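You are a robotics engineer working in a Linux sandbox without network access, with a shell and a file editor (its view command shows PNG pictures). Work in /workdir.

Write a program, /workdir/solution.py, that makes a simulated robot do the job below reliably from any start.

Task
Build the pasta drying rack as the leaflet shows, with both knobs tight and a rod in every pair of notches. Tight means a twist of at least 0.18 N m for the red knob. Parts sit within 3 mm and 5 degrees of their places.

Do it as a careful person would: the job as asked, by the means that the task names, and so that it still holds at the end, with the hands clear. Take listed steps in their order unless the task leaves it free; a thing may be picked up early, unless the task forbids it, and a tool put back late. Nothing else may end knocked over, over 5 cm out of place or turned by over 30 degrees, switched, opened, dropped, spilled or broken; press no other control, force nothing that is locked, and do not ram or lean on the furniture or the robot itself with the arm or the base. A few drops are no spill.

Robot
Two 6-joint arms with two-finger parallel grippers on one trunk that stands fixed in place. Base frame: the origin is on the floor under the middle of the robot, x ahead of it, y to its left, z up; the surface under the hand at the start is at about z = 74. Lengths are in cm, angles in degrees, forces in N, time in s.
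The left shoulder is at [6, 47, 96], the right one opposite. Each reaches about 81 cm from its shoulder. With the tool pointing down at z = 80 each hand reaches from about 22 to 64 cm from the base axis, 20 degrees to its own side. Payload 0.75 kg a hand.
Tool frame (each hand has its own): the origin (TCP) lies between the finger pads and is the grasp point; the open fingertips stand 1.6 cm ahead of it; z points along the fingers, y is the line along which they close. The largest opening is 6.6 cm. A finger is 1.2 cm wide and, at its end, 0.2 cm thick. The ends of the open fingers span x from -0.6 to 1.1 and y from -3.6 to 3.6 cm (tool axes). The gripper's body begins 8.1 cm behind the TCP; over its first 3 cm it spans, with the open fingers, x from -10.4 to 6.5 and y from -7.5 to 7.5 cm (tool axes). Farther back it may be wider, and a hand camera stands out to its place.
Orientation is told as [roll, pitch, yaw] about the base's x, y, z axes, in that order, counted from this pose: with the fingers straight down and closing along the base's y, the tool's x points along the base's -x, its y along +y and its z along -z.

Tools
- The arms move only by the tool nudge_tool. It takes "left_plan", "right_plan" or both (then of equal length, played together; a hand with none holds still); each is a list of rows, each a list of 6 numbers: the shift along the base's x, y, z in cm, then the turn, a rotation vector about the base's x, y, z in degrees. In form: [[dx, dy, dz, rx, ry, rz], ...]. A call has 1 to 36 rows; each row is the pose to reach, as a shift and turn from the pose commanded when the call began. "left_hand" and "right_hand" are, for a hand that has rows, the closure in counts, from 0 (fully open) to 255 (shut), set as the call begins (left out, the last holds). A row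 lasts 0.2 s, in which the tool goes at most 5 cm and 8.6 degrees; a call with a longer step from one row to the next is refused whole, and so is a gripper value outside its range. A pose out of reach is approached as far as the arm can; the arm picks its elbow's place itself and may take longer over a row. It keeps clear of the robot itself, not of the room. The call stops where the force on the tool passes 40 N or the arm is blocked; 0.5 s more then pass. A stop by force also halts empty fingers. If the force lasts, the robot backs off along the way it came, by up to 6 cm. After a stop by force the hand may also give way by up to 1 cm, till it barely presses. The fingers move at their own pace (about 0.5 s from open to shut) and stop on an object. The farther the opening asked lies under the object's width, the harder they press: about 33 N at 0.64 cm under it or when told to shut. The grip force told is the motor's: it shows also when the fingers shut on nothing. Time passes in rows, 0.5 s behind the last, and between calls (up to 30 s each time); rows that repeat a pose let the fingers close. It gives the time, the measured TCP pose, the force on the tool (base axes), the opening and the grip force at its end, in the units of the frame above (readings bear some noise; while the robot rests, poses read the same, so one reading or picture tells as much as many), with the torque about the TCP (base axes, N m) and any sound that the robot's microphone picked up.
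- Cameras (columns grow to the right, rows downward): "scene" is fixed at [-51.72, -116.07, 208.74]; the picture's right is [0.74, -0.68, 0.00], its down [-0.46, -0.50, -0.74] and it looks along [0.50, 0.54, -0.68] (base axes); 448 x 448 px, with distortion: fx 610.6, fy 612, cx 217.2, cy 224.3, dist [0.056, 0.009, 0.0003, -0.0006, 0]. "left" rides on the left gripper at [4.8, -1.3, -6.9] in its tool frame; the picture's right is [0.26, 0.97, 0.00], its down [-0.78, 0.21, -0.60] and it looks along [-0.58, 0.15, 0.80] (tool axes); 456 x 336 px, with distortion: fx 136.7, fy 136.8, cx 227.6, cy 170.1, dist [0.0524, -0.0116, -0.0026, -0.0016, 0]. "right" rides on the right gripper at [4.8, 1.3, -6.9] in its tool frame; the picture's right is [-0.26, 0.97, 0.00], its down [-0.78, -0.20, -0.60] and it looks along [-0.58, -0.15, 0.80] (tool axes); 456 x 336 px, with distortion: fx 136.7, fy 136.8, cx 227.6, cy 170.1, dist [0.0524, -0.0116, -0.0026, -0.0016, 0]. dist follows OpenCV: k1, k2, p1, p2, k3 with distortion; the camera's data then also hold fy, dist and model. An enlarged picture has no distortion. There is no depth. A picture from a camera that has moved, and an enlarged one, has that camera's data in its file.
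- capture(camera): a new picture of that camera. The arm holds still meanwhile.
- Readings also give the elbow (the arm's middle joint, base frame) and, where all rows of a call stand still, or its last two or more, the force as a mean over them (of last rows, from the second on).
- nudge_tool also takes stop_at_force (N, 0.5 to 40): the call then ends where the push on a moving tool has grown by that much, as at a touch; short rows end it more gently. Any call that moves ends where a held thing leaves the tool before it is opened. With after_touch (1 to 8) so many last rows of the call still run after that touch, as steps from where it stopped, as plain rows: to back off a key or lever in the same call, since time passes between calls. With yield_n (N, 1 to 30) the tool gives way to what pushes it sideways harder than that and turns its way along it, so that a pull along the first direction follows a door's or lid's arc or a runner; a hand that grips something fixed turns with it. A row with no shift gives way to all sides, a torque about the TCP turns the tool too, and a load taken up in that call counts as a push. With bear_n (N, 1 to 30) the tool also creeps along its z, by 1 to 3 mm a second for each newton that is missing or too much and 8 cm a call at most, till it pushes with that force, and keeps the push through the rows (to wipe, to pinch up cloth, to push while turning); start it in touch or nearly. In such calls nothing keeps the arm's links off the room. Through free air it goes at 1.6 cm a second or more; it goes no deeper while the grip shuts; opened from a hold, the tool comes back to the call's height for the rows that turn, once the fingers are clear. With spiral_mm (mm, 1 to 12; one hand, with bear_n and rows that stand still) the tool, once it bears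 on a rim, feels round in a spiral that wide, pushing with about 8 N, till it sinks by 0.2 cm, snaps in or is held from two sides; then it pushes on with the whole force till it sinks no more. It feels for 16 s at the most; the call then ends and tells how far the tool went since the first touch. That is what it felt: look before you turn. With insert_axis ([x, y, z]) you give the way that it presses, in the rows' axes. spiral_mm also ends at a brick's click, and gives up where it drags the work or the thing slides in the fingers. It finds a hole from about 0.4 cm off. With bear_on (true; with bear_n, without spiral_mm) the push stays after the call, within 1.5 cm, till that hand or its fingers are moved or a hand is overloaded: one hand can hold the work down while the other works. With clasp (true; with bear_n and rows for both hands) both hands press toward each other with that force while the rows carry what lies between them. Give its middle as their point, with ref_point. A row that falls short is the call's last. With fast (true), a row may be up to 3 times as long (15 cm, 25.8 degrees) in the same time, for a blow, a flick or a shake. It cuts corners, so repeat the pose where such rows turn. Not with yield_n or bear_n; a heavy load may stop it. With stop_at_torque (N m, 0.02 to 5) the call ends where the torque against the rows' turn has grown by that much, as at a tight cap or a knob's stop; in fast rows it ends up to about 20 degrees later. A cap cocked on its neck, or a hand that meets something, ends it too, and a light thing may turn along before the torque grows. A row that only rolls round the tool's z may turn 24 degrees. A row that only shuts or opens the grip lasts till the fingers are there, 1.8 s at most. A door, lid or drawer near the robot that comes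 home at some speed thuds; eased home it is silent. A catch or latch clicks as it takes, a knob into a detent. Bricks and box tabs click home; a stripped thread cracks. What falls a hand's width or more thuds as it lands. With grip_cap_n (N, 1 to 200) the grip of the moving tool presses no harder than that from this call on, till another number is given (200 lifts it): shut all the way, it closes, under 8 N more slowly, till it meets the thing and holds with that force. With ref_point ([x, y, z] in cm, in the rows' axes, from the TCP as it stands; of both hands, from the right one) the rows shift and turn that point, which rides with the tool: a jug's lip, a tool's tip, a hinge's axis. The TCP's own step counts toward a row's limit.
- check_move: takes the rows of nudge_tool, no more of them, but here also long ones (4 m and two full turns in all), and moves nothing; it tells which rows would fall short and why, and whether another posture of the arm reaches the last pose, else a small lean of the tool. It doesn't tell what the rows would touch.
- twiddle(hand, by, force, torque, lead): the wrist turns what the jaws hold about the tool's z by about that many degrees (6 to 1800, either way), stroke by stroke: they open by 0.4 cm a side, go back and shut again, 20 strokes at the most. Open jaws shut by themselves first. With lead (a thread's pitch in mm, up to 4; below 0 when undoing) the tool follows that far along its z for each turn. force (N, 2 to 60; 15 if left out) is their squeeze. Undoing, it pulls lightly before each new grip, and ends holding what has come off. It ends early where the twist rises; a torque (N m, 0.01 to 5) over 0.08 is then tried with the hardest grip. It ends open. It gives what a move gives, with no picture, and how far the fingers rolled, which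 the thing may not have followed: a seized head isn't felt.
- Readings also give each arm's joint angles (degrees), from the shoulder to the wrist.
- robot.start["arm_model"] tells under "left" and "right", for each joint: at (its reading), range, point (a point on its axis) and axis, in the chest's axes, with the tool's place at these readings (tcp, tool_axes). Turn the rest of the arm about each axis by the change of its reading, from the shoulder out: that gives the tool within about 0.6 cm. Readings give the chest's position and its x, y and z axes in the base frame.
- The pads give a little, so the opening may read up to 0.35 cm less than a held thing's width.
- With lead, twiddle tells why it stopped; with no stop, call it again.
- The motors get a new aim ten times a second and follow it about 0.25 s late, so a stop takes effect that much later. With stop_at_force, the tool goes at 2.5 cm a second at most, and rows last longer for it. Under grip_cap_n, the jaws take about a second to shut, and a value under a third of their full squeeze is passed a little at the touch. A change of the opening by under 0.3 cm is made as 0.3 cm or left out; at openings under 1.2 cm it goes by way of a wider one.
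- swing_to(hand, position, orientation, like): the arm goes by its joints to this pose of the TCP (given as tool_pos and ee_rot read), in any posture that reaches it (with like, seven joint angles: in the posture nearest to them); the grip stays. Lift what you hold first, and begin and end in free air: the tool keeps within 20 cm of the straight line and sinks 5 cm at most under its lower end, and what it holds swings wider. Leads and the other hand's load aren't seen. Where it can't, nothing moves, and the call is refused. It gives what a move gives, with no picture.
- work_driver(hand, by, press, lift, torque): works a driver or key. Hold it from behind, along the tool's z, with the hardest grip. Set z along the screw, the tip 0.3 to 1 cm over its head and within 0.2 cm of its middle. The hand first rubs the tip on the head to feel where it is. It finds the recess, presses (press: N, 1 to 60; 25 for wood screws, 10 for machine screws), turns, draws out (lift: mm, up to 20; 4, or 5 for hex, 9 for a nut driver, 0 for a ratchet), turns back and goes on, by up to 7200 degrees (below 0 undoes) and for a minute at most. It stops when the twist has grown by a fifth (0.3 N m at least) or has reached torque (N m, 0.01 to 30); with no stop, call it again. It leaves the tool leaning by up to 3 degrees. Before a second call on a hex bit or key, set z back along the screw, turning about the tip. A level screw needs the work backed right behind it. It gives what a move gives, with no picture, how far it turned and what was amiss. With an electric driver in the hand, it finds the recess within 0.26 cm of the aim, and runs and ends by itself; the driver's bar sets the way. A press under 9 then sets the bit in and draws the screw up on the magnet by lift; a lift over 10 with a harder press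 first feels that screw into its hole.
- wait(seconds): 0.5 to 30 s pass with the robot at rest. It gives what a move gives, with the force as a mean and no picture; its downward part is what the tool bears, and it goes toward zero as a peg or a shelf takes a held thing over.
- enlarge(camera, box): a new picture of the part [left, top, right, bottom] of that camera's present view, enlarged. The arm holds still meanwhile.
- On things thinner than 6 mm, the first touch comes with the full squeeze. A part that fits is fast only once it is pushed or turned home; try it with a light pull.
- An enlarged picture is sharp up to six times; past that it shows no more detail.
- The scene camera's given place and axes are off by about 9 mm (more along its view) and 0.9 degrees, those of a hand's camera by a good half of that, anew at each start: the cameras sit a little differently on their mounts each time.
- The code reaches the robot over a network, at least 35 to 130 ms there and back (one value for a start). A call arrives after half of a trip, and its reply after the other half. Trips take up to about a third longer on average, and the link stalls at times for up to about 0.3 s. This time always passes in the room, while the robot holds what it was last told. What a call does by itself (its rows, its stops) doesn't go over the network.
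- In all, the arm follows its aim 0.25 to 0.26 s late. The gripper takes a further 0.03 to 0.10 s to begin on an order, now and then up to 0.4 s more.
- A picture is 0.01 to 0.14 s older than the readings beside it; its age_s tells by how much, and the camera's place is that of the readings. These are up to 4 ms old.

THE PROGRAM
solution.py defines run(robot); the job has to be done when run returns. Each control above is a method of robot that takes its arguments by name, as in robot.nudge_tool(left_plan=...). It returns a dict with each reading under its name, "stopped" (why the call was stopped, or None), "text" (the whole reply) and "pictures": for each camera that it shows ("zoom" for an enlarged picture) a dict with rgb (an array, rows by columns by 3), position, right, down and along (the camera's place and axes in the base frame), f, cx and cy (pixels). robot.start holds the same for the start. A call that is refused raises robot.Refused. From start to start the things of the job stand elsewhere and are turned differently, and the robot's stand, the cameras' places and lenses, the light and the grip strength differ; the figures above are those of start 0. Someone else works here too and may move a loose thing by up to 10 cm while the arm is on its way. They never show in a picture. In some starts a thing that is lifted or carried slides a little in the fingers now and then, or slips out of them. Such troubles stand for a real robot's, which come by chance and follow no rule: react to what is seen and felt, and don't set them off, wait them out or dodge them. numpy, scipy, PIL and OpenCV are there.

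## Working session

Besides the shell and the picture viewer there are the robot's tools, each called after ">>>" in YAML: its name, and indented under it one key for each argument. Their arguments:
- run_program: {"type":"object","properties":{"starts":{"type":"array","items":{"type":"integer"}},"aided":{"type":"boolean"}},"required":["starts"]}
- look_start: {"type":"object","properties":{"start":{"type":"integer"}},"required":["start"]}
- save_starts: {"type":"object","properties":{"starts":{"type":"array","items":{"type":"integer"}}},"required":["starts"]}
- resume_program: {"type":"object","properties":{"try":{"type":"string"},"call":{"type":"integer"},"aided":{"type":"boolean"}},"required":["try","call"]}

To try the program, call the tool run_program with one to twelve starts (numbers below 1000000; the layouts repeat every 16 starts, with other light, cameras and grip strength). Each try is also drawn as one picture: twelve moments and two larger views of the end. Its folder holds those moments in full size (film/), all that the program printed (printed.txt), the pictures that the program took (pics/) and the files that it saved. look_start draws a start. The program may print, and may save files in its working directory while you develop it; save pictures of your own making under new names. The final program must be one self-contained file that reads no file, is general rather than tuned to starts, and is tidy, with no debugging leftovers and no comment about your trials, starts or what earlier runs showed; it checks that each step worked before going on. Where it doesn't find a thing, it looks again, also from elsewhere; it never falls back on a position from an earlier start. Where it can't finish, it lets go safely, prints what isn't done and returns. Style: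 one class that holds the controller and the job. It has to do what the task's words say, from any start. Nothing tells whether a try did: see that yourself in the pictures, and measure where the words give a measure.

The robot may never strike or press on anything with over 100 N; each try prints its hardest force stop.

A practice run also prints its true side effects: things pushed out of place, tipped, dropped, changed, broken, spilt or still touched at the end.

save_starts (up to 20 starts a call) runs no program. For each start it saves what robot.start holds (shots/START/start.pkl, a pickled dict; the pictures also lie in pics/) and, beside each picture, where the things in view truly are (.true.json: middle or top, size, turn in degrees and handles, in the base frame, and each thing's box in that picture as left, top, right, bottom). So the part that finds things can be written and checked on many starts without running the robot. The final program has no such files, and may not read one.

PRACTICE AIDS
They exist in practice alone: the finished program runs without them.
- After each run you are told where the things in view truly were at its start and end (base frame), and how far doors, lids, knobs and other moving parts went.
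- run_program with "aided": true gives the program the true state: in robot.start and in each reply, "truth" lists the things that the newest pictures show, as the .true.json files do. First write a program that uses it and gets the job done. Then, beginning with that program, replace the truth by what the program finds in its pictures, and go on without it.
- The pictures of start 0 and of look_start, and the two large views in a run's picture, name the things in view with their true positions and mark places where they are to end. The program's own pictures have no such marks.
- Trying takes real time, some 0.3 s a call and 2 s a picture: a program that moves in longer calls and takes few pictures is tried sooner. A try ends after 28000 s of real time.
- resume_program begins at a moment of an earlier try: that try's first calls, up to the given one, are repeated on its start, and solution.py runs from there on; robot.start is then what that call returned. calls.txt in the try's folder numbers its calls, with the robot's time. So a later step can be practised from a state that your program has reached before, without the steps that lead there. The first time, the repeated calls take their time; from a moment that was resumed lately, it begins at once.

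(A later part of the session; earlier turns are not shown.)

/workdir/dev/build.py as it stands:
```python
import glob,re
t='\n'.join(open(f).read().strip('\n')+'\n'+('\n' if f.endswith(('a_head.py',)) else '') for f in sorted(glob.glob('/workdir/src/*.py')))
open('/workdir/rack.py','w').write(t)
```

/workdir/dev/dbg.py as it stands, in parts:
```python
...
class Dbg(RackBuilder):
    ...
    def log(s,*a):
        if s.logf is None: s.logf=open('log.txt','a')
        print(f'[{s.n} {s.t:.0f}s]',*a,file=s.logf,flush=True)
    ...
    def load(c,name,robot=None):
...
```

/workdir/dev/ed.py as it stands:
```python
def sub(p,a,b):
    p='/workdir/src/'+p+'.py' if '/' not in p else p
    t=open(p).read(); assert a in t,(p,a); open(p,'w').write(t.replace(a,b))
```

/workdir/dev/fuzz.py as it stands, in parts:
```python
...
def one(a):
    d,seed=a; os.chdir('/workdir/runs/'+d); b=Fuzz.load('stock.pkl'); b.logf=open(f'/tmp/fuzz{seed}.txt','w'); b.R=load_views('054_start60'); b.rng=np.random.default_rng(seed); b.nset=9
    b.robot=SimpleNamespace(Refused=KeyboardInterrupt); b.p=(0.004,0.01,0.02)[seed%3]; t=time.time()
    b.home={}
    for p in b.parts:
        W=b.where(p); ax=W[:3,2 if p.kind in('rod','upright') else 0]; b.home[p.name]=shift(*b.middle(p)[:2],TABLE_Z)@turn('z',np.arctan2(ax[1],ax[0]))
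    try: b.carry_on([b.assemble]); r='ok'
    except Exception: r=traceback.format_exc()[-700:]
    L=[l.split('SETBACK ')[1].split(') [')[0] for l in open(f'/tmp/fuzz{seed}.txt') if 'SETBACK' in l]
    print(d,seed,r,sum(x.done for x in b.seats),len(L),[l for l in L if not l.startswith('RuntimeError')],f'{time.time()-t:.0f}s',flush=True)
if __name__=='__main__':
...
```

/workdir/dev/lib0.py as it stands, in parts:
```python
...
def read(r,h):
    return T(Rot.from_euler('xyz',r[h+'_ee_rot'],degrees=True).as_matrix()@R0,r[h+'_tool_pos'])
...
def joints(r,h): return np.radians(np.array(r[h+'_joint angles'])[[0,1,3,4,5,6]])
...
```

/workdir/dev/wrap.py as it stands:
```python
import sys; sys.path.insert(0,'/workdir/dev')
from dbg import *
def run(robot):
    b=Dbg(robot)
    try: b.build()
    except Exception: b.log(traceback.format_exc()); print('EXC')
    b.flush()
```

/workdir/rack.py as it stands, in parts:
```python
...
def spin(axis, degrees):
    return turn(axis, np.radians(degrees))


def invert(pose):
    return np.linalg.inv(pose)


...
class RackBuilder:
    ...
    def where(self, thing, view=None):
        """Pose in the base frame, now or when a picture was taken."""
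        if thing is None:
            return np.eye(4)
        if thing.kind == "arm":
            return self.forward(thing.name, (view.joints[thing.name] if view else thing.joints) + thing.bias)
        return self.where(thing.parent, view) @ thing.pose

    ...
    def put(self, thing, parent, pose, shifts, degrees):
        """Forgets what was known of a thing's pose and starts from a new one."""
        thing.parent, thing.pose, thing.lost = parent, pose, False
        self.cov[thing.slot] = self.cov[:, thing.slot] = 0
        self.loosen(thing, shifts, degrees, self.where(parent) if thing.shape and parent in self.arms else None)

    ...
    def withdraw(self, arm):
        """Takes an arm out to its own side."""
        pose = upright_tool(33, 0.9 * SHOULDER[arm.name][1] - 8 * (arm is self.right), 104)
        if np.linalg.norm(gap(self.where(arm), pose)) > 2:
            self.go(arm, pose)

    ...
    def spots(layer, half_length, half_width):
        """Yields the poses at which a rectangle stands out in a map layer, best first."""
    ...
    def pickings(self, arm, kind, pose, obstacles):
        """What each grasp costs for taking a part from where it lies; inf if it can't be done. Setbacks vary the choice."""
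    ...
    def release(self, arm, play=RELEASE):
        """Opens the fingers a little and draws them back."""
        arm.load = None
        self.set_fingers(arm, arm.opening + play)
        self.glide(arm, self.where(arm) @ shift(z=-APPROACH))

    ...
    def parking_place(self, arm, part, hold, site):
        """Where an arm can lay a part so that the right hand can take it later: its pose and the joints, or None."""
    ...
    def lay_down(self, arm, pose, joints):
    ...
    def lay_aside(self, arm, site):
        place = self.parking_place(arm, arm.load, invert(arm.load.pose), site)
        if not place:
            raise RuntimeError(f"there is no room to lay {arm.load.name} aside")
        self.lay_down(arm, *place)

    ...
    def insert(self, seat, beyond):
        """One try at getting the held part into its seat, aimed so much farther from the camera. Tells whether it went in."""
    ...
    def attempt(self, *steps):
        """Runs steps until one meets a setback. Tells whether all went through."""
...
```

```bash
cd /workdir/dev; for s in 2 4 8 11; do echo "-- $s"; grep SETBACK /tmp/fuzz$s.txt | tail -9 | sed 's/RuntimeError//' | cut -c1-150; done; (timeout 1500 python3 fuzz.py 12 42 > /tmp/fuzz.out 2>&1 &)
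```

```text
-- 2
[312 326s] SETBACK ('knob 2 has slid in the fingers') ['assemble', 'fill', 'fit_part', '<genexpr>', 'insert', 'start_thread', 'line_up', 'look_at_seat
[333 346s] SETBACK ('the base is not in sight') ['recover', 'find_base']
[361 374s] SETBACK ('there is no room to lay knob 2 aside') ['recover', 'lay_aside']
[389 403s] SETBACK ('there is no room to lay knob 2 aside') ['recover', 'lay_aside']
[416 431s] SETBACK ('there is no room to lay knob 2 aside') ['recover', 'lay_aside']
[443 459s] SETBACK ('there is no room to lay knob 2 aside') ['recover', 'lay_aside']
[471 488s] SETBACK ('there is no room to lay knob 2 aside') ['recover', 'lay_aside']
[498 516s] SETBACK ('there is no room to lay knob 2 aside') ['recover', 'lay_aside']
[498 516s] SETBACK ('there is no room to lay knob 2 aside') ['<lambda>', 'lay_aside']
-- 4
[713 777s] SETBACK ('rod 1 has slid in the fingers') ['assemble', 'fill', 'fit_part', '<genexpr>', 'insert', 'lower_into', 'line_up', 'look_at_seat']
[764 908s] SETBACK ('rod 1 could not be gripped') ['assemble', 'fill', 'fetch', 'hand_over', 'close_on', 'mislay']
[791 945s] SETBACK ('there is no room to lay rod 1 aside') ['recover', 'lay_aside']
[813 967s] SETBACK ('the base is not in sight') ['recover', 'find_base']
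[840 995s] SETBACK ('there is no room to lay rod 1 aside') ['recover', 'lay_aside']
[866 1024s] SETBACK ('there is no room to lay rod 1 aside') ['recover', 'lay_aside']
[892 1053s] SETBACK ('there is no room to lay rod 1 aside') ['recover', 'lay_aside']
[919 1082s] SETBACK ('there is no room to lay rod 1 aside') ['recover', 'lay_aside']
[919 1082s] SETBACK ('there is no room to lay rod 1 aside') ['<lambda>', 'lay_aside']
-- 8
[106 110s] SETBACK ('upright 2 has slid in the fingers') ['assemble', 'fill', 'fit_part', '<genexpr>', 'insert', 'look_at_seat']
[128 133s] SETBACK ('the base is not in sight') ['recover', 'find_base']
[155 161s] SETBACK ('there is no room to lay upright 2 aside') ['recover', 'lay_aside']
[182 191s] SETBACK ('there is no room to lay upright 2 aside') ['recover', 'lay_aside']
[203 213s] SETBACK ('the base is not in sight') ['recover', 'find_base']
[231 241s] SETBACK ('there is no room to lay upright 2 aside') ['recover', 'lay_aside']
[257 271s] SETBACK ('there is no room to lay upright 2 aside') ['recover', 'lay_aside']
[283 300s] SETBACK ('there is no room to lay upright 2 aside') ['recover', 'lay_aside']
[283 300s] SETBACK ('there is no room to lay upright 2 aside') ['<lambda>', 'lay_aside']
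-- 11
[882 935s] SETBACK ('rod 7 is not where it was') ['assemble', 'fill', 'fetch', 'pick', 'close_on', 'mislay']
[940 1003s] SETBACK ('no loose rod is in sight') ['assemble', 'fill']
[968 1033s] SETBACK ('no loose rod is in sight') ['assemble', 'fill']
[990 1055s] SETBACK ('the base is not in sight') ['recover', 'find_base']
[1023 1090s] SETBACK ('rod 7 is not where it was') ['assemble', 'fill', 'fetch', 'pick', 'close_on', 'mislay']
[1044 1111s] SETBACK ('the base is not in sight') ['recover', 'find_base']
[1072 1140s] SETBACK ('no loose rod is in sight') ['assemble', 'fill']
[1098 1168s] SETBACK ('no loose rod is in sight') ['assemble', 'fill']
[1129 1203s] SETBACK ('rod 7 is not where it was') ['assemble', 'fill', 'fetch', 'pick', 'close_on', 'mislay']
```

```bash
cd /workdir/dev; cat > /tmp/t.py <<'E'
from dbg import *
for d in (60,62,63,64,65,66,67,68):
    os.chdir(f'/workdir/runs/053_start{d}'); out=[]
    for f,kind in (('f01','upright'),('f04','bearer'),('f05','knob'),('f08','rod')):
        b=Dbg.load(f+'.pkl'); b.logf=open('/dev/null','w')
        part=next(p for p in b.parts if p.kind==kind and not p.seat); g=b.grasps[kind]; i=np.flatnonzero(g.final)[1 if kind!='knob' else 0]
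        for arm in (b.arms if kind=='rod' else b.arms[:1]):
            for tilt in (0,25):
                b.put(part,arm,spin('y',tilt)@invert(g.poses[i]),0.1,1); arm.load=part
                pl=b.parking_place(arm,part,invert(part.pose),b.where(b.base)); arm.load=None
                out.append(f'{kind[:3]}{arm.name[0]}{tilt}:'+('%d,%d'%tuple(pl[0][:2,3]) if pl else 'NONE'))
    print(d,*out,flush=True)
E
PYTHONPATH=.:$PYTHONPATH python3 /tmp/t.py
```

```text
60 uprr0:37,-59 uprr25:37,-59 bear0:44,-59 bear25:47,-49 knor0:46,-47 knor25:26,-19 rodr0:44,-59 rodr25:47,-47 rodl0:26,-10 rodl25:26,-8
62 uprr0:29,-74 uprr25:29,-74 bear0:40,-74 bear25:40,-74 knor0:37,-73 knor25:37,-73 rodr0:41,-74 rodr25:41,-74 rodl0:26,8 rodl25:26,8
63 uprr0:28,-74 uprr25:28,-74 bear0:35,-74 bear25:35,-74 knor0:37,-73 knor25:37,-73 rodr0:37,-74 rodr25:37,-74 rodl0:NONE rodl25:NONE
64 uprr0:28,-74 uprr25:28,-74 bear0:35,-74 bear25:35,-74 knor0:46,-43 knor25:35,-74 rodr0:37,-74 rodr25:37,-74 rodl0:37,2 rodl25:26,-8
65 uprr0:31,-70 uprr25:31,-70 bear0:38,-70 bear25:38,-70 knor0:46,-41 knor25:28,-20 rodr0:41,-70 rodr25:41,-70 rodl0:26,9 rodl25:41,6
66 uprr0:32,-68 uprr25:32,-68 bear0:29,-14 bear25:29,-14 knor0:41,-67 knor25:28,-13 rodr0:28,-13 rodr25:28,-13 rodl0:28,-8 rodl25:28,-13
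67 uprr0:44,-47 uprr25:44,-47 bear0:44,-50 bear25:44,-50 knor0:34,-77 knor25:34,-77 rodr0:47,-38 rodr25:32,-65 rodl0:NONE rodl25:NONE
68 uprr0:38,-54 uprr25:38,-54 bear0:35,-79 bear25:35,-79 knor0:29,-79 knor25:29,-79 rodr0:38,-79 rodr25:38,-79 rodl0:37,0 rodl25:37,0
```

```bash
cd /workdir/dev; cat > /tmp/e.py <<'E'
from ed import sub
sub('i_grasp','''    def parking_place(self, arm, part, hold, site):
        """Where an arm can lay a part so that the right hand can take it later: its pose and the joints, or None."""
''','''    def parking_place(self, arm, part, hold, site, handy=True):
        """Where an arm can lay a part, if `handy` so that the right hand can take it later: its pose and the joints, or None."""
''')
sub('i_grasp','''np.mgrid[22:73:1.5, -85:10:1.5, 0:360''','''np.mgrid[22:73:1.5, -85:10 if handy else 75:1.5, 0:360''')
sub('i_grasp','''(spots[:, :3, 3] - SHOULDER["right"])[:, :2], axis=1) - 40) / 10''','''(spots[:, :3, 3] - SHOULDER["right" if handy else arm.name])[:, :2], axis=1) - 40) / 10''')
sub('i_grasp','''            if price[0] < 7 and self.pickings(self.right, part.kind, pose, later)[self.grasps[part.kind].final].min() < 6:
                return pose @ symmetry[0], joints[0]
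''','''            if handy:
                good = price[0] < 7 and self.pickings(self.right, part.kind, pose, later)[self.grasps[part.kind].final].min() < 6
            else:
                good = np.isfinite(price[0] + self.pickings(arm, part.kind, pose, later).min())
            if good:
                return pose @ symmetry[0], joints[0]
''')
sub('i_grasp','''        place = self.parking_place(arm, arm.load, invert(arm.load.pose), site)
        if not place:
            raise RuntimeError(f"there is no room to lay {arm.load.name} aside")
        self.lay_down(arm, *place)
''','''        for handy in (True, False):
            place = self.parking_place(arm, arm.load, invert(arm.load.pose), site, handy)
            if place:
                return self.lay_down(arm, *place)
        raise RuntimeError(f"there is no room to lay {arm.load.name} aside")
''')
sub('k_job','''        for arm in self.arms:
            if arm.load and self.stalls > 1:
                self.lay_aside(arm, self.where(self.base))
''','''        if self.stalls > 1:
            self.lay_loads_aside()
''')
sub('k_job','''    def recover(self):''','''    def lay_loads_aside(self):
        for arm in self.arms:
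            if arm.load:
                self.attempt(lambda: self.lay_aside(arm, self.where(self.base)))

    def recover(self):''')
sub('k_job','''        for arm in self.arms:
            if arm.load:
                self.attempt(lambda: self.lay_aside(arm, self.where(self.base)))
            if arm.gripping and not arm.load:
                self.release(arm)
        for arm in self.arms:
            self.attempt(lambda: self.withdraw(arm))
''','''        self.lay_loads_aside()
        for arm in self.arms:
            if arm.gripping and not arm.load:
                self.attempt(lambda: self.release(arm))
        for arm in self.arms:
            self.attempt(lambda: self.withdraw(arm))
''')
E
PYTHONPATH=.:$PYTHONPATH python3 /tmp/e.py; sleep 500; cat /tmp/fuzz.out | cut -c1-200
```

```text
053_start62 15 ok 15 1 [] 65s
053_start59 12 ok 15 5 [] 116s
053_start60 13 ok 3 15 [] 149s
053_start63 16 ok 15 8 [] 114s
053_start65 18 ok 15 1 [] 82s
053_start61 14 ok 7 26 [] 301s
053_start68 21 ok 15 0 [] 49s
053_start66 19 ok 6 8 [] 219s
053_start64 17 ok 3 17 [] 304s
053_start67 20 ok 15 19 [] 201s
053_start70 23 ok 0 9 [] 57s
053_start69 22 ok 8 12 [] 118s
053_start59 24 ok 15 2 [] 57s
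053_start60 25 ok 15 6 [] 114s
053_start63 28 ok 15 3 [] 73s
053_start62 27 ok 14 8 [] 100s
```

```bash
cd /workdir/dev; pgrep -fa fuzz.py | head -3; cut -c1-200 /tmp/fuzz.out | tail -16; grep -c "lay_loads_aside" ../src/k_job.py ../rack.py; for s in 13 19 17 23 22 27; do echo "-- $s"; grep SETBACK /tmp/fuzz$s.txt | tail -4 | sed 's/RuntimeError//' | cut -c1-140; done
```

```text
2581 timeout 1500 python3 fuzz.py 12 42
053_start67 20 ok 15 19 [] 201s
053_start70 23 ok 0 9 [] 57s
053_start69 22 ok 8 12 [] 118s
053_start59 24 ok 15 2 [] 57s
053_start60 25 ok 15 6 [] 114s
053_start63 28 ok 15 3 [] 73s
053_start62 27 ok 14 8 [] 100s
053_start61 26 ok 8 14 [] 122s
053_start66 31 ok 15 2 [] 63s
053_start65 30 ok 15 2 [] 92s
053_start64 29 ok 10 12 [] 111s
053_start68 33 ok 15 0 [] 47s
053_start67 32 ok 9 12 [] 118s
053_start70 35 ok 0 9 [] 83s
053_start59 36 ok 15 3 [] 71s
053_start69 34 ok 15 3 [] 115s
../src/k_job.py:3
../rack.py:0
-- 13
[514 555s] SETBACK ('there is no room to lay bearer 2 aside') ['recover', 'lay_aside']
[541 584s] SETBACK ('there is no room to lay bearer 2 aside') ['recover', 'lay_aside']
[568 614s] SETBACK ('there is no room to lay bearer 2 aside') ['recover', 'lay_aside']
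[568 614s] SETBACK ('there is no room to lay bearer 2 aside') ['<lambda>', 'lay_aside']
-- 19
[440 465s] SETBACK ('tray 1 slipped out of the right hand') ['recover', 'survey', 'go', 'travel', 'drive', 'drop']
[498 531s] SETBACK ('the right arm found no way') ['assemble', 'fill', 'fit_part', 'travel']
[543 583s] SETBACK ('the right arm found no way') ['assemble', 'fill', 'fit_part', 'travel']
[590 633s] SETBACK ('the right arm found no way') ['assemble', 'fill', 'fit_part', 'travel']
-- 17
[522 529s] SETBACK ('the right arm found no way') ['recover', 'withdraw', 'go', 'travel']
[526 532s] SETBACK ('tray 1 slipped out of the right hand') ['recover', 'withdraw', 'go', 'travel', 'raise_by', 'glide', 'drive', 'drop']
[573 585s] SETBACK ('the right arm found no way') ['assemble', 'fill', 'fit_part', 'travel']
[622 640s] SETBACK ('the right arm found no way') ['assemble', 'fill', 'fit_part', 'travel']
-- 23
[188 178s] SETBACK ('there is no room to lay knob 1 aside') ['recover', 'lay_aside']
[211 199s] SETBACK ('the base is not in sight') ['recover', 'find_base']
[233 220s] SETBACK ('there is no room to lay knob 1 aside') ['recover', 'lay_aside']
[233 220s] SETBACK ('there is no room to lay knob 1 aside') ['<lambda>', 'lay_aside']
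-- 22
[628 675s] SETBACK ('there is no room to lay rod 2 aside') ['recover', 'lay_aside']
[649 697s] SETBACK ('the base is not in sight') ['recover', 'find_base']
[677 727s] SETBACK ('there is no room to lay rod 2 aside') ['recover', 'lay_aside']
[677 727s] SETBACK ('there is no room to lay rod 2 aside') ['<lambda>', 'lay_aside']
-- 27
[813 862s] SETBACK ('tray 1 could not be brought into the right hand') ['assemble', 'fill', 'fetch']
[899 946s] SETBACK ('tray 1 could not be brought into the right hand') ['assemble', 'fill', 'fetch']
[950 996s] SETBACK ('tray 1 is not where it was') ['assemble', 'fill', 'fetch', 'pick', 'close_on', 'mislay']
[1029 1079s] SETBACK ('tray 1 could not be brought into the right hand') ['assemble', 'fill', 'fetch']
```

```bash
cd /workdir; pkill -f fuzz.py; grep -c Traceback /tmp/fuzz.out; cd dev; python3 build.py; cd ..; for d in runs/053_start6[0-8]; do echo -n "${d: -2}: "; awk '/INSPECT$/{f=1} /INSPECTED/{f=0} f&&/tray 1/' $d/log.txt | sed -E 's/.*tray 1 (OK|BAD) q=([0-9.\/]+) n=([0-9]+).*/\1 \2 \3;/; s/.*seat tray 1 ([0-9.]+).*/ misfit \1 |/' | tr '\n' ' '; echo -n "  rods max misfit: "; awk '/INSPECT$/{f=1} /INSPECTED/{f=0} f&&/seat rod/{print $6}' $d/log.txt | sort -n | tail -1; done; grep -n "^MISFIT\|^TWIST\|^SLID\|^SITE" src/a_head.py; grep -c " BAD " runs/053_start6[0-8]/log.txt
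```

```text
0
60: OK 0.85/0.50 128; OK 0.86/0.50 190;  misfit 0.22 |   rods max misfit: 0.16
61: OK 0.85/0.50 246; OK 0.82/0.51 261;  misfit 0.22 |   rods max misfit: 0.10
62: OK 0.84/0.43 131; OK 0.87/0.50 106;  misfit 0.22 |   rods max misfit: 0.38
63: OK 0.85/0.54 225; OK 0.84/0.50 100;  misfit 0.18 |   rods max misfit: 0.31
64: OK 0.87/0.50 186; OK 0.86/0.51 218;  misfit 0.24 |   rods max misfit: 0.20
65: OK 0.87/0.50 146; OK 0.87/0.50 194;  misfit 0.24 |   rods max misfit: 0.23
66: OK 0.87/0.50 164; OK 0.81/0.50 225;  misfit 0.26 | OK 0.87/0.50 119; OK 0.87/0.50 127;  misfit 0.23 |   rods max misfit: 0.28
67: OK 0.86/0.50 161; OK 0.86/0.51 192;  misfit 0.20 |   rods max misfit: 0.12
68: OK 0.87/0.50 155; OK 0.87/0.50 223;  misfit 0.26 | OK 0.87/0.50 120; OK 0.87/0.50 152;  misfit 0.20 |   rods max misfit: 0.29
61:SLID = {"tray": (2.5, 15), "upright": (2.5, 12), "bearer": (1, 12), "knob": (0.4, 5), "rod": (3, 15)}
70:MISFIT = 0.45
72:TWIST_ENOUGH, TWIST_AIM = 0.22, 0.28  # N m; a weak grip may slip short of the aim
runs/053_start60/log.txt:0
runs/053_start61/log.txt:1
runs/053_start62/log.txt:0
runs/053_start63/log.txt:1
runs/053_start64/log.txt:1
runs/053_start65/log.txt:0
runs/053_start66/log.txt:0
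runs/053_start67/log.txt:0
runs/053_start68/log.txt:2
```

```bash
cd /workdir; for s in 63 62; do grep -E "LOWERED rod|FILLED rod| seat rod" runs/053_start$s/log.txt | cut -c1-120; done; grep -n "rod" src/a_head.py src/b_models.py | cut -c1-220; grep -n "^BEAD\|^ROD\|^SOCKET" src/a_head.py
```

```text
[410 564s] LOWERED rod True [ 0.   -0.07  0.13 -0.1   0.47  0.13] radial [ 0.05 -0.06]
[413 566s] FILLED rod 4 0.37 [ 0.06 -0.13  0.17  0.61  0.55  0.23]
[441 606s] LOWERED rod True [ 0.03 -0.06  0.17 -0.38 -0.05  0.06] radial [ 0.07 -0.01]
[444 608s] FILLED rod 5 0.22 [ 0.1  -0.12  0.08  0.28  0.25  0.08]
[472 647s] LOWERED rod True [ 0.09 -0.01  0.06  0.01 -0.13  0.09] radial [0.08 0.04]
[475 649s] FILLED rod 7 0.09 [ 0.05 -0.07  0.01  0.06  0.05  0.02]
[505 691s] LOWERED rod True [ 0.07 -0.    0.2  -0.53 -0.16  0.12] radial [0.05 0.06]
[508 693s] FILLED rod 8 0.20 [ 0.12 -0.16  0.01  0.06  0.05 -0.  ]
[541 738s] LOWERED rod True [-0.01  0.02  0.06 -0.15  0.19  0.44] radial [-0.02  0.02]
[544 740s] FILLED rod 6 0.08 [ 0.05 -0.05  0.02  0.02  0.02  0.17]
[577 787s] LOWERED rod True [-0.03  0.03  0.15 -0.07 -0.19  0.15] radial [-0.05 -0.01]
[580 789s] FILLED rod 2 0.08 [-0.01 -0.02  0.04  0.13  0.12  0.08]
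[612 837s] LOWERED rod True [ 0.05  0.01  0.23  0.23 -0.33  0.07] radial [-0.01 -0.05]
[615 840s] FILLED rod 1 0.08 [ 0.03 -0.06  0.   -0.11 -0.1   0.18]
[648 886s] LOWERED rod True [ 0.08 -0.05  0.21 -0.06 -0.2  -0.11] radial [0.09 0.03]
[651 888s] FILLED rod 3 0.18 [ 0.1  -0.1  -0.05 -0.19 -0.16  0.03]
[655 898s]  seat rod 4 0.12 own [ 0.02 -0.06  0.05] base [-0.1  -0.07  0.07 -0.01  0.08  0.2 ]
[655 898s]  seat rod 5 0.05 own [-0.02  0.01 -0.01] base [ 0.04 -0.05 -0.06 -0.08 -0.17  0.2 ]
[655 898s]  seat rod 7 0.23 own [ 0.12 -0.04 -0.1 ] base [ 0.07  0.01  0.12  0.32 -0.47  0.2 ]
[655 898s]  seat rod 8 0.17 own [-0.01 -0.07 -0.07] base [ 0.09 -0.1   0.02 -0.02 -0.47  0.2 ]
[655 898s]  seat rod 6 0.31 own [ 0.13 -0.05 -0.16] base [ 0.13  0.02  0.12  0.26 -0.69  0.2 ]
[655 898s]  seat rod 2 0.28 own [-0.14  0.09 -0.12] base [ 0.13 -0.09 -0.19 -0.16 -0.6   0.19]
[655 898s]  seat rod 1 0.24 own [ 0.12 -0.16  0.07] base [-0.09 -0.06  0.2  -0.11  0.06  0.2 ]
[655 898s]  seat rod 3 0.19 own [ 0.13 -0.13  0.04] base [-0.03 -0.04  0.16 -0.02  0.01  0.2 ]
[473 631s] LOWERED rod True [ 0.02  0.05  0.1   0.21 -0.34 -0.02] radial [ 0.04 -0.04]
[476 634s] FILLED rod 7 0.10 [ 0.03  0.01  0.04 -0.19 -0.13  0.07]
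[505 677s] LOWERED rod True [-0.02 -0.02  0.22  0.2  -0.07  0.06] radial [-0.01  0.02]
[508 680s] FILLED rod 3 0.13 [-0.04 -0.01  0.05 -0.18 -0.12 -0.24]
[543 726s] LOWERED rod True [ 0.04 -0.09  0.14  0.05  0.29 -0.26] radial [ 0.1  -0.01]
[546 729s] FILLED rod 6 0.05 [ 0.02 -0.04  0.    0.07  0.05 -0.08]
[576 772s] LOWERED rod True [-0.06  0.    0.1  -0.3   0.49 -0.32] radial [0.02 0.06]
[579 774s] FILLED rod 1 0.06 [ 0.    0.01  0.03 -0.13 -0.09  0.01]
[612 817s] LOWERED rod True [ 0.01 -0.09  0.19 -0.04 -0.02  0.08] radial [-0.08  0.03]
[615 820s] FILLED rod 8 0.14 [ 0.06 -0.08  0.05 -0.23 -0.16  0.07]
[644 865s] LOWERED rod True [-0.03  0.05  0.24  0.31  0.25  0.  ] radial [0.05 0.02]
[647 868s] FILLED rod 2 0.10 [-0.03  0.04  0.04 -0.17 -0.12 -0.13]
[675 912s] LOWERED rod True [-0.08  0.01  0.18 -0.21 -0.13 -0.06] radial [0.04 0.07]
[678 915s] FILLED rod 4 0.04 [-0.02 -0.02 -0.01 -0.02 -0.01 -0.07]
[711 960s] LOWERED rod True [ 0.01 -0.02  0.21 -0.03 -0.06 -0.13] radial [-0.02 -0.  ]
[714 962s] FILLED rod 5 0.08 [ 0.01 -0.01  0.03 -0.17 -0.12 -0.04]
[718 970s]  seat rod 7 0.38 own [-0.05  0.26  0.11] base [-0.22 -0.15  0.23 -0.36  0.43  0.24]
[718 970s]  seat rod 3 0.10 own [ 0.02  0.01 -0.05] base [ 0.02 -0.06 -0.03 -0.11 -0.16  0.24]
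[718 970s]  seat rod 6 0.11 own [-0.01  0.05  0.06] base [-0.16 -0.06  0.02  0.13  0.15  0.24]
[718 970s]  seat rod 1 0.14 own [-0.04  0.06  0.06] base [-0.1  -0.04  0.05  0.29  0.22  0.24]
[718 970s]  seat rod 8 0.12 own [ 0.04 -0.05  0.03] base [-0.13 -0.05 -0.09  0.01  0.24  0.24]
[718 970s]  seat rod 2 0.11 own [-0.05  0.06  0.04] base [-0.09 -0.03  0.05  0.23  0.14  0.24]
[718 970s]  seat rod 4 0.07 own [-0.03 -0.04 -0.01] base [-0.08  0.01 -0.04  0.12 -0.19  0.23]
[718 970s]  seat rod 5 0.04 own [ 0.03 -0.01  0.  ] base [-0.06 -0.07 -0.05  0.04 -0.09  0.24]
src/a_head.py:1:"""Builds the pasta drying rack: tray, uprights, bearers, knobs and rods, in the leaflet's order.
src/a_head.py:49:         "knob": ((-0.4, -0.4, 1.1), (0.4, 0.4, 1.1), 1.15), "rod": ((0, 0, -14), (0, 0, 14), 0.55)}
src/a_head.py:57:    ("rod", (0, 0, 0), 1.0, 1.0, 0.15, 0.13, 0.45, (0, 0, -1), 0))}
src/a_head.py:61:SLID = {"tray": (2.5, 15), "upright": (2.5, 12), "bearer": (1, 12), "knob": (0.4, 5), "rod": (3, 15)}
src/a_head.py:64:         "knob": [(0, 0, 0), (0, 0, 2)], "rod": [(0, 0, SOCKET_X), (0, 0, -SOCKET_X)]}
src/a_head.py:66:ASKEW = {"tray": (3, 3, 1.5), "upright": (0.35, 3, 0.5), "bearer": (0.35, 3, 0.5), "knob": (3, 3, 1.5), "rod": (3, 3, 0.35)}
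src/a_head.py:69:          "bearer": ((0.04, 0.04, 0.06), (0.5, 0.3, 1.2)), "knob": ((0.03, 0.03, 0.08), 0.2), "rod": ((0.04, 0.04, 0.15), 0.15)}
src/a_head.py:73:PART_COUNTS = {"base": 1, "tray": 1, "upright": 2, "bearer": 2, "knob": 2, "rod": 8}
src/a_head.py:157:         "rod": (PINE, 14.6, 0.5, [shift(z=1.3) @ spin("y", 90)])}
src/a_head.py:163:            for kind, step in dict(base=180, tray=180, upright=90, bearer=180, knob=30, rod=30).items()}
src/a_head.py:164:SYMMETRY["rod"] = np.vstack([SYMMETRY["rod"], spin("x", 180) @ SYMMETRY["rod"]])
src/b_models.py:61:                "rod": self.shape((), [(-z, r) for z, r in bead[::-1]] + bead, PINE)}
43:ROD_RADIUS, BEAD_RADIUS = 0.5, 0.73
```

```bash
cd /workdir; sed -n 52,61p src/b_models.py | cut -c1-200; cat > /tmp/ax.py <<'E'
import sys; sys.path.insert(0,'/workdir/dev')
from dbg import *
import glob,re
for f in sorted(glob.glob('/workdir/runs/053_*/log.txt')+glob.glob('/workdir/runs/040_*/log.txt')+glob.glob('/workdir/runs/038_*/log.txt')):
    if not os.path.exists(f.replace('log.txt','f14.pkl')): continue
    lo=[];fi=[];sg=[]
    L=open(f).read().split('\n')
    for i,l in enumerate(L):
        if 'LOWERED rod True' in l: last=np.array(l.split('True [')[1].split(']')[0].split(),float)
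        if 'FILLED rod' in l:
            b=pickle.load(open(f.replace('log.txt',L[i+1].split()[3]),'rb')); s=Dbg.__new__(Dbg); s.__dict__.update(b)
            ax=s.where(s.base)[:3,0]; T=s.where(s.right); k=np.sign(ax@(T[:3,3]-s.where(s.base)[:3,3])); sg.append('%+d%+d'%(k,np.sign(k*ax@T[:3,0])))
            lo.append(k*last[:3]@ax); fi.append(k*np.array(l.split('[')[2].split(']')[0].split(),float)[:3]@ax)
    print(f.split('/')[3][-2:],'low %5.2f'%np.mean(lo),'fill %5.2f'%np.mean(fi),np.array(fi),*sg)
E
python3 /tmp/ax.py
```

```text
                   block(1, 1, (0.2 - FOOT_TENON, -FOOT_TENON), PINE, top=(0.85, 0.85)),
                   block(0.8, 0.8, (POST_LENGTH, head - 0.2), PINE),
                   block(0.8, 0.8, (head - 0.2, head), PINE, top=(0.65, 0.65))]
        tray = [block(9.02, 4.45, (1.779, 1.78), STEEL), block(8.45, 5.02, (1.779, 1.78), STEEL),
                block(8.9, 4.9, (1.777, 1.778), STEEL, drawn=False), block(8.9, 4.9, (0, 1.77), ANY, drawn=False)]
        bead = [(13.4, ROD_RADIUS), (13.7, BEAD_RADIUS), (14.2, BEAD_RADIUS), (14.6, 0.35)]
        return {"base": self.shape(base), "tray": self.shape(tray), "bearer": self.shape(bearer),
                "upright": self.shape(upright, [(head, 0.29), (POST_LENGTH + BEARER_TOP + STUD, 0.29)], STEEL),
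                "knob": self.shape((), [(0, 1.36), (0.6, 1.515), (1.74, 1.515), (2.2, 1.11)], RED),
                "rod": self.shape((), [(-z, r) for z, r in bead[::-1]] + bead, PINE)}
41 low -0.01 fill -0.00 [ 0.01 -0.09 -0.01  0.05 -0.01 -0.04  0.04  0.04] -1+1 -1+1 -1+1 -1+1 -1+1 -1+1 -1+1 -1+1
42 low -0.01 fill -0.04 [-0.11 -0.01 -0.01  0.01 -0.07 -0.08  0.   -0.04] +1+1 +1+1 +1+1 +1+1 +1+1 +1+1 +1+1 +1+1
43 low -0.00 fill -0.01 [ 0.04 -0.09 -0.03  0.01  0.02  0.03  0.03 -0.07] +1+1 +1+1 +1+1 +1+1 +1+1 +1+1 +1+1 +1+1
45 low  0.01 fill  0.05 [ 0.03  0.07  0.03  0.05  0.01  0.16  0.02 -0.01] +1+1 +1+1 +1+1 +1+1 +1+1 +1+1 +1+1 +1+1
46 low -0.02 fill -0.02 [-0.01 -0.06 -0.02 -0.12  0.07 -0.03  0.07 -0.09] -1+1 -1+1 -1+1 -1+1 +1+1 -1+1 -1+1 -1+1
47 low -0.01 fill  0.02 [-0.01 -0.02  0.04  0.07  0.01  0.06 -0.   -0.01] -1+1 -1+1 -1+1 +1+1 -1+1 -1+1 -1+1 -1+1
48 low  0.01 fill  0.03 [-0.05  0.07  0.11  0.05 -0.03  0.01  0.04  0.03] +1+1 +1+1 +1+1 +1+1 +1+1 +1+1 +1+1 +1+1
49 low -0.00 fill -0.03 [-0.04  0.04 -0.01 -0.06  0.12 -0.08 -0.11 -0.09] -1+1 -1+1 -1+1 -1+1 -1+1 -1+1 -1+1 -1+1
50 low  0.04 fill  0.04 [-0.03 -0.01 -0.03  0.09  0.08  0.1   0.02  0.11] -1+1 -1+1 +1+1 -1+1 -1+1 -1+1 +1+1 -1+1
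51 low -0.00 fill  0.03 [-0.09  0.09 -0.04  0.01  0.03  0.11  0.08  0.06] +1+1 +1+1 +1+1 +1+1 +1+1 +1+1 +1+1 +1+1
52 low  0.01 fill  0.01 [ 0.03  0.05 -0.01  0.08 -0.04 -0.04  0.1  -0.05] -1+1 -1+1 -1+1 -1+1 -1+1 -1+1 -1+1 -1+1
53 low -0.02 fill  0.03 [-0.04  0.01  0.04  0.02  0.13  0.05 -0.03  0.04] +1+1 +1+1 +1+1 +1+1 +1+1 +1+1 +1+1 +1+1
55 low -0.02 fill -0.02 [ 0.01 -0.03 -0.   -0.06  0.03 -0.04 -0.02 -0.03] -1+1 -1+1 -1+1 -1+1 -1+1 -1+1 -1+1 -1+1
56 low -0.02 fill  0.02 [ 0.14  0.01  0.    0.1  -0.02 -0.05 -0.07  0.02] +1+1 +1+1 +1+1 +1+1 +1+1 +1+1 +1+1 +1+1
58 low -0.01 fill  0.00 [ 0.01  0.01 -0.04 -0.05  0.03  0.03  0.01  0.01] +1+1 +1+1 +1+1 +1+1 +1+1 +1+1 +1+1 +1+1
60 low  0.01 fill  0.02 [ 0.09 -0.    0.01 -0.01  0.09 -0.02 -0.05  0.04] +1+1 +1+1 +1+1 +1+1 +1+1 +1+1 +1+1 +1+1
62 low -0.02 fill  0.00 [ 0.01 -0.01 -0.04 -0.01  0.1  -0.05  0.    0.01] -1+1 -1+1 +1+1 -1+1 -1+1 -1+1 -1+1 -1+1
63 low -0.03 fill -0.09 [-0.14 -0.16 -0.09 -0.2  -0.07 -0.01  0.06 -0.14] -1+1 -1+1 -1+1 -1+1 -1+1 -1+1 +1+1 -1+1
64 low -0.03 fill -0.06 [-0.01 -0.13 -0.12 -0.03 -0.05 -0.06 -0.12  0.03] +1+1 +1+1 +1+1 +1+1 +1+1 +1+1 +1+1 +1+1
65 low -0.02 fill -0.02 [ 0.01 -0.04 -0.04  0.07 -0.02 -0.07  0.01 -0.11] -1+1 -1+1 -1+1 -1+1 -1+1 -1+1 -1+1 -1+1
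66 low -0.01 fill  0.01 [ 0.05 -0.03  0.   -0.04  0.1  -0.07  0.05 -0.  ] -1+1 -1+1 +1+1 -1+1 -1+1 -1+1 -1+1 -1+1
67 low  0.03 fill  0.05 [-0.06  0.11  0.08  0.04  0.07  0.01  0.06  0.08] +1+1 +1+1 +1+1 +1+1 +1+1 +1+1 +1+1 +1+1
68 low -0.01 fill  0.01 [-0.02  0.07 -0.04 -0.03 -0.01 -0.03  0.07  0.05] -1+1 -1+1 -1+1 -1+1 -1+1 -1+1 -1+1 -1+1
```

```bash
cd /workdir/dev; cat > /tmp/e.py <<'E'
from ed import sub
sub('k_job','''        """Runs steps until one meets a setback. Tells whether all went through."""''','''        """Runs steps until one meets a setback of whatever kind. Tells whether all went through."""''')
sub('k_job','''except (RuntimeError, ValueError, self.robot.Refused) as setback:''','''except Exception as setback:''')
E
PYTHONPATH=.:$PYTHONPATH python3 /tmp/e.py; python3 build.py; python3 mock.py 027_start17 036_start38; cat > unused.py <<'E'
import ast,re
src=open('/workdir/rack.py').read(); t=ast.parse(src)
names=[n.name for n in ast.walk(t) if isinstance(n,ast.FunctionDef)]+[x.id for n in t.body if isinstance(n,ast.Assign) for g in n.targets for x in ast.walk(g) if isinstance(x,ast.Name)]+[a.asname or a.name for n in t.body if isinstance(n,(ast.Import,ast.ImportFrom)) for a in n.names]
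print('unused',[n for n in names if len(re.findall(r'\b'+n+r'\b',src))<2])
for f in ast.walk(t):
    if isinstance(f,ast.FunctionDef):
        st={x.id for x in ast.walk(f) if isinstance(x,ast.Name) and isinstance(x.ctx,ast.Store)}|{a.arg for a in f.args.args}
        ld={x.id for x in ast.walk(f) if isinstance(x,ast.Name) and isinstance(x.ctx,ast.Load)}
        if st-ld-{'_','self'}: print(f.name,st-ld-{'_','self'})
print('longest line',max(map(len,src.split('\n'))))
E
python3 unused.py; sed -n 1,82p ../src/a_head.py; cd ..; cp dev/wrap.py solution.py
```

```text
027_start17 ok cpu 23s sim 509s calls 499 pics 162 grasps 28 lays 4 slides 1
036_start38 ok cpu 18s sim 496s calls 502 pics 164 grasps 28 lays 4 slides 1
unused ['run', '__init__']
longest line 142
"""Builds the pasta drying rack: tray, uprights, bearers, knobs and rods, in the leaflet's order.

Every part has a small 3-D model whose edges are fitted to the hand cameras' pictures. One Kalman
filter holds the poses of the parts together with the joint offsets and camera mounts of both arms,
so the arms calibrate themselves while they work. Lengths are in cm, angles in radians unless named
otherwise, and a pose is a 4x4 matrix.
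"""
from itertools import islice
from types import SimpleNamespace

import cv2
import numpy as np
from scipy.linalg import eigvalsh
from scipy.sparse.csgraph import shortest_path
from scipy.spatial.transform import Rotation

HANDS = ("right", "left")
TABLE_Z, PLATFORM_X, PLATFORM_Z, PLATFORM_MARGIN = 74.0, 16.5, 83.5, 2.0
SHOULDER = {"right": np.array([6.0, -47.0, 96.0]), "left": np.array([6.0, 47.0, 96.0])}
UPPER_ARM, FOREARM, HAND, ELBOW_BEND = np.hypot(30, 5.955), 30.0, 20.0, np.arctan2(5.955, 30)
JOINT_LIMITS = np.radians([[-100, -60, 2, -172, -102, -172], [100, 69, 172, 172, 123, 172]])
JOINT_SIGNS = {"right": np.ones(6), "left": np.array([-1, 1, 1, -1, 1, -1])}
JOINT_STICTION = np.radians([0.12, 0.73, 0.34, 0.12, 0.2, 0.15])
SMALLEST_STEP = np.radians([0.11, 0.05, 0.05, 0.06, 0.06, 0.1])
JOINT_STIFFNESS = 100 * np.array([43, 265, 300, 10, 37, 10.0])  # N cm per radian
TUCKED = np.radians([-10, 85])  # shoulder and elbow with the hand high and drawn in
JOINT_LEVERS = np.array([45, 45, 35, 15, 20, 10])
TOOL_DOWN = np.diag([-1.0, 1.0, -1.0, 1.0])
MAX_OPENING = 6.6
FINGERTIP = np.array([0.3, 0.0, 1.46])
APPROACH, RELEASE, FORK, SITE_LIMIT = 6.0, 1.1, 0.8, 40
TOUCH = 25  # N; beyond what the joints' friction makes of the force reading
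PICTURE = np.array([456, 336])
CELL = 1 / 3
MAP_X, MAP_Y = np.meshgrid(np.arange(14, 92, CELL), np.arange(-95, 85, CELL), indexing="ij")

PINE, WALNUT, RED, STEEL, BLACK, ANY, GREEN = range(7)

BASE_TOP, SOCKET_X, SOCKET_HALF = 2.6, 11.5, 1.03
POST_LENGTH, FOOT_TENON, HEAD_TENON, STUD = 17.0, 2.0, 1.72, 0.8
BEARER_TOP, NOTCH_FLOOR, NOTCH_HALF = 1.8, 0.9, 0.55
NOTCHES = (3.2, 6.0, 8.8, 11.6)
ROD_RADIUS, BEAD_RADIUS = 0.5, 0.73
CAUGHT = 0.55  # a knob's height over its bearer once the thread has taken

# Rough hulls for keeping clear: the corners of a box, and a radius round it.
HULLS = {"base": ((-14, -6.5, 0), (14, 6.5, 2.9), 0.0), "tray": ((-9, -5, 0), (9, 5, 1.8), 0.0),
         "upright": ((-1.3, -1.3, -2), (1.3, 1.3, 19.2), 0.0), "bearer": ((-12.9, -1.3, 0), (12.9, 1.3, 1.8), 0.0),
         "knob": ((-0.4, -0.4, 1.1), (0.4, 0.4, 1.1), 1.15), "rod": ((0, 0, -14), (0, 0, 14), 0.55)}
# Fitting: the leading point; its height over the seat where it is just clear, where the close fit begins and where it is
# let go; how well to aim; where to look from; and how hard to press.
FITTING = {kind: SimpleNamespace(**dict(zip("tip clear entry last play degrees view force".split(), values)))
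           for kind, *values in (
    ("upright", (0, 0, -FOOT_TENON), FOOT_TENON, FOOT_TENON, -0.1, 0.08, 0.7, (0, 0, -3), 10),
    ("bearer", (0, 0, 0), BEARER_TOP + STUD, HEAD_TENON, -0.1, 0.08, 0.7, (0, 4, 0), 10),
    ("knob", (0, 0, 0), STUD, STUD, CAUGHT, 0.06, 1.0, (-2.5, 0, 0), 4),
    ("rod", (0, 0, 0), 1.0, 1.0, 0.15, 0.13, 0.45, (0, 0, -1), 0))}
# How much farther from the camera each try aims, since a socket looks too near from the side.
BEYOND = {"upright": (0.17, 0.0, 0.38, 0.17)}
# How far, and by how many degrees, a part may have slid in the fingers and still be fitted.
SLID = {"tray": (2.5, 15), "upright": (2.5, 12), "bearer": (1, 12), "knob": (0.4, 5), "rod": (3, 15)}
# The points by which a part's seat is judged.
MARKS = {"tray": [(9, 0, 0), (-9, 0, 0), (0, 5, 0), (0, -5, 0)], "upright": [(0, 0, 0), (0, 0, 5)], "bearer": [(5, 0, 0), (-5, 0, 0)],
         "knob": [(0, 0, 0), (0, 0, 2)], "rod": [(0, 0, SOCKET_X), (0, 0, -SOCKET_X)]}
# How far askew a part may sit in the fingers, in degrees about the tool's axes; flat faces lie square to the pads.
ASKEW = {"tray": (3, 3, 1.5), "upright": (0.35, 3, 0.5), "bearer": (0.35, 3, 0.5), "knob": (3, 3, 1.5), "rod": (3, 3, 0.35)}
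# How loosely a part lies in its seat: shifts and degrees, in its own axes.
SEATED = {"tray": ((0.2, 0.2, 0.1), (1.5, 0.8, 0.7)), "upright": ((0.03, 0.03, 0.06), (0.7, 0.7, 1)),
          "bearer": ((0.04, 0.04, 0.06), (0.5, 0.3, 1.2)), "knob": ((0.03, 0.03, 0.08), 0.2), "rod": ((0.04, 0.04, 0.15), 0.15)}
MISFIT = 0.45
STROKE = 160  # degrees either way
TWIST_ENOUGH, TWIST_AIM = 0.22, 0.28  # N m; a weak grip may slip short of the aim
PART_COUNTS = {"base": 1, "tray": 1, "upright": 2, "bearer": 2, "knob": 2, "rod": 8}


def shift(x=0.0, y=0.0, z=0.0):
    """Pose(s) of a pure translation."""
    place = np.stack(np.broadcast_arrays(x, y, z), -1)
    pose = np.tile(np.eye(4), place.shape[:-1] + (1, 1))
    pose[..., :3, 3] = place
    return pose
```

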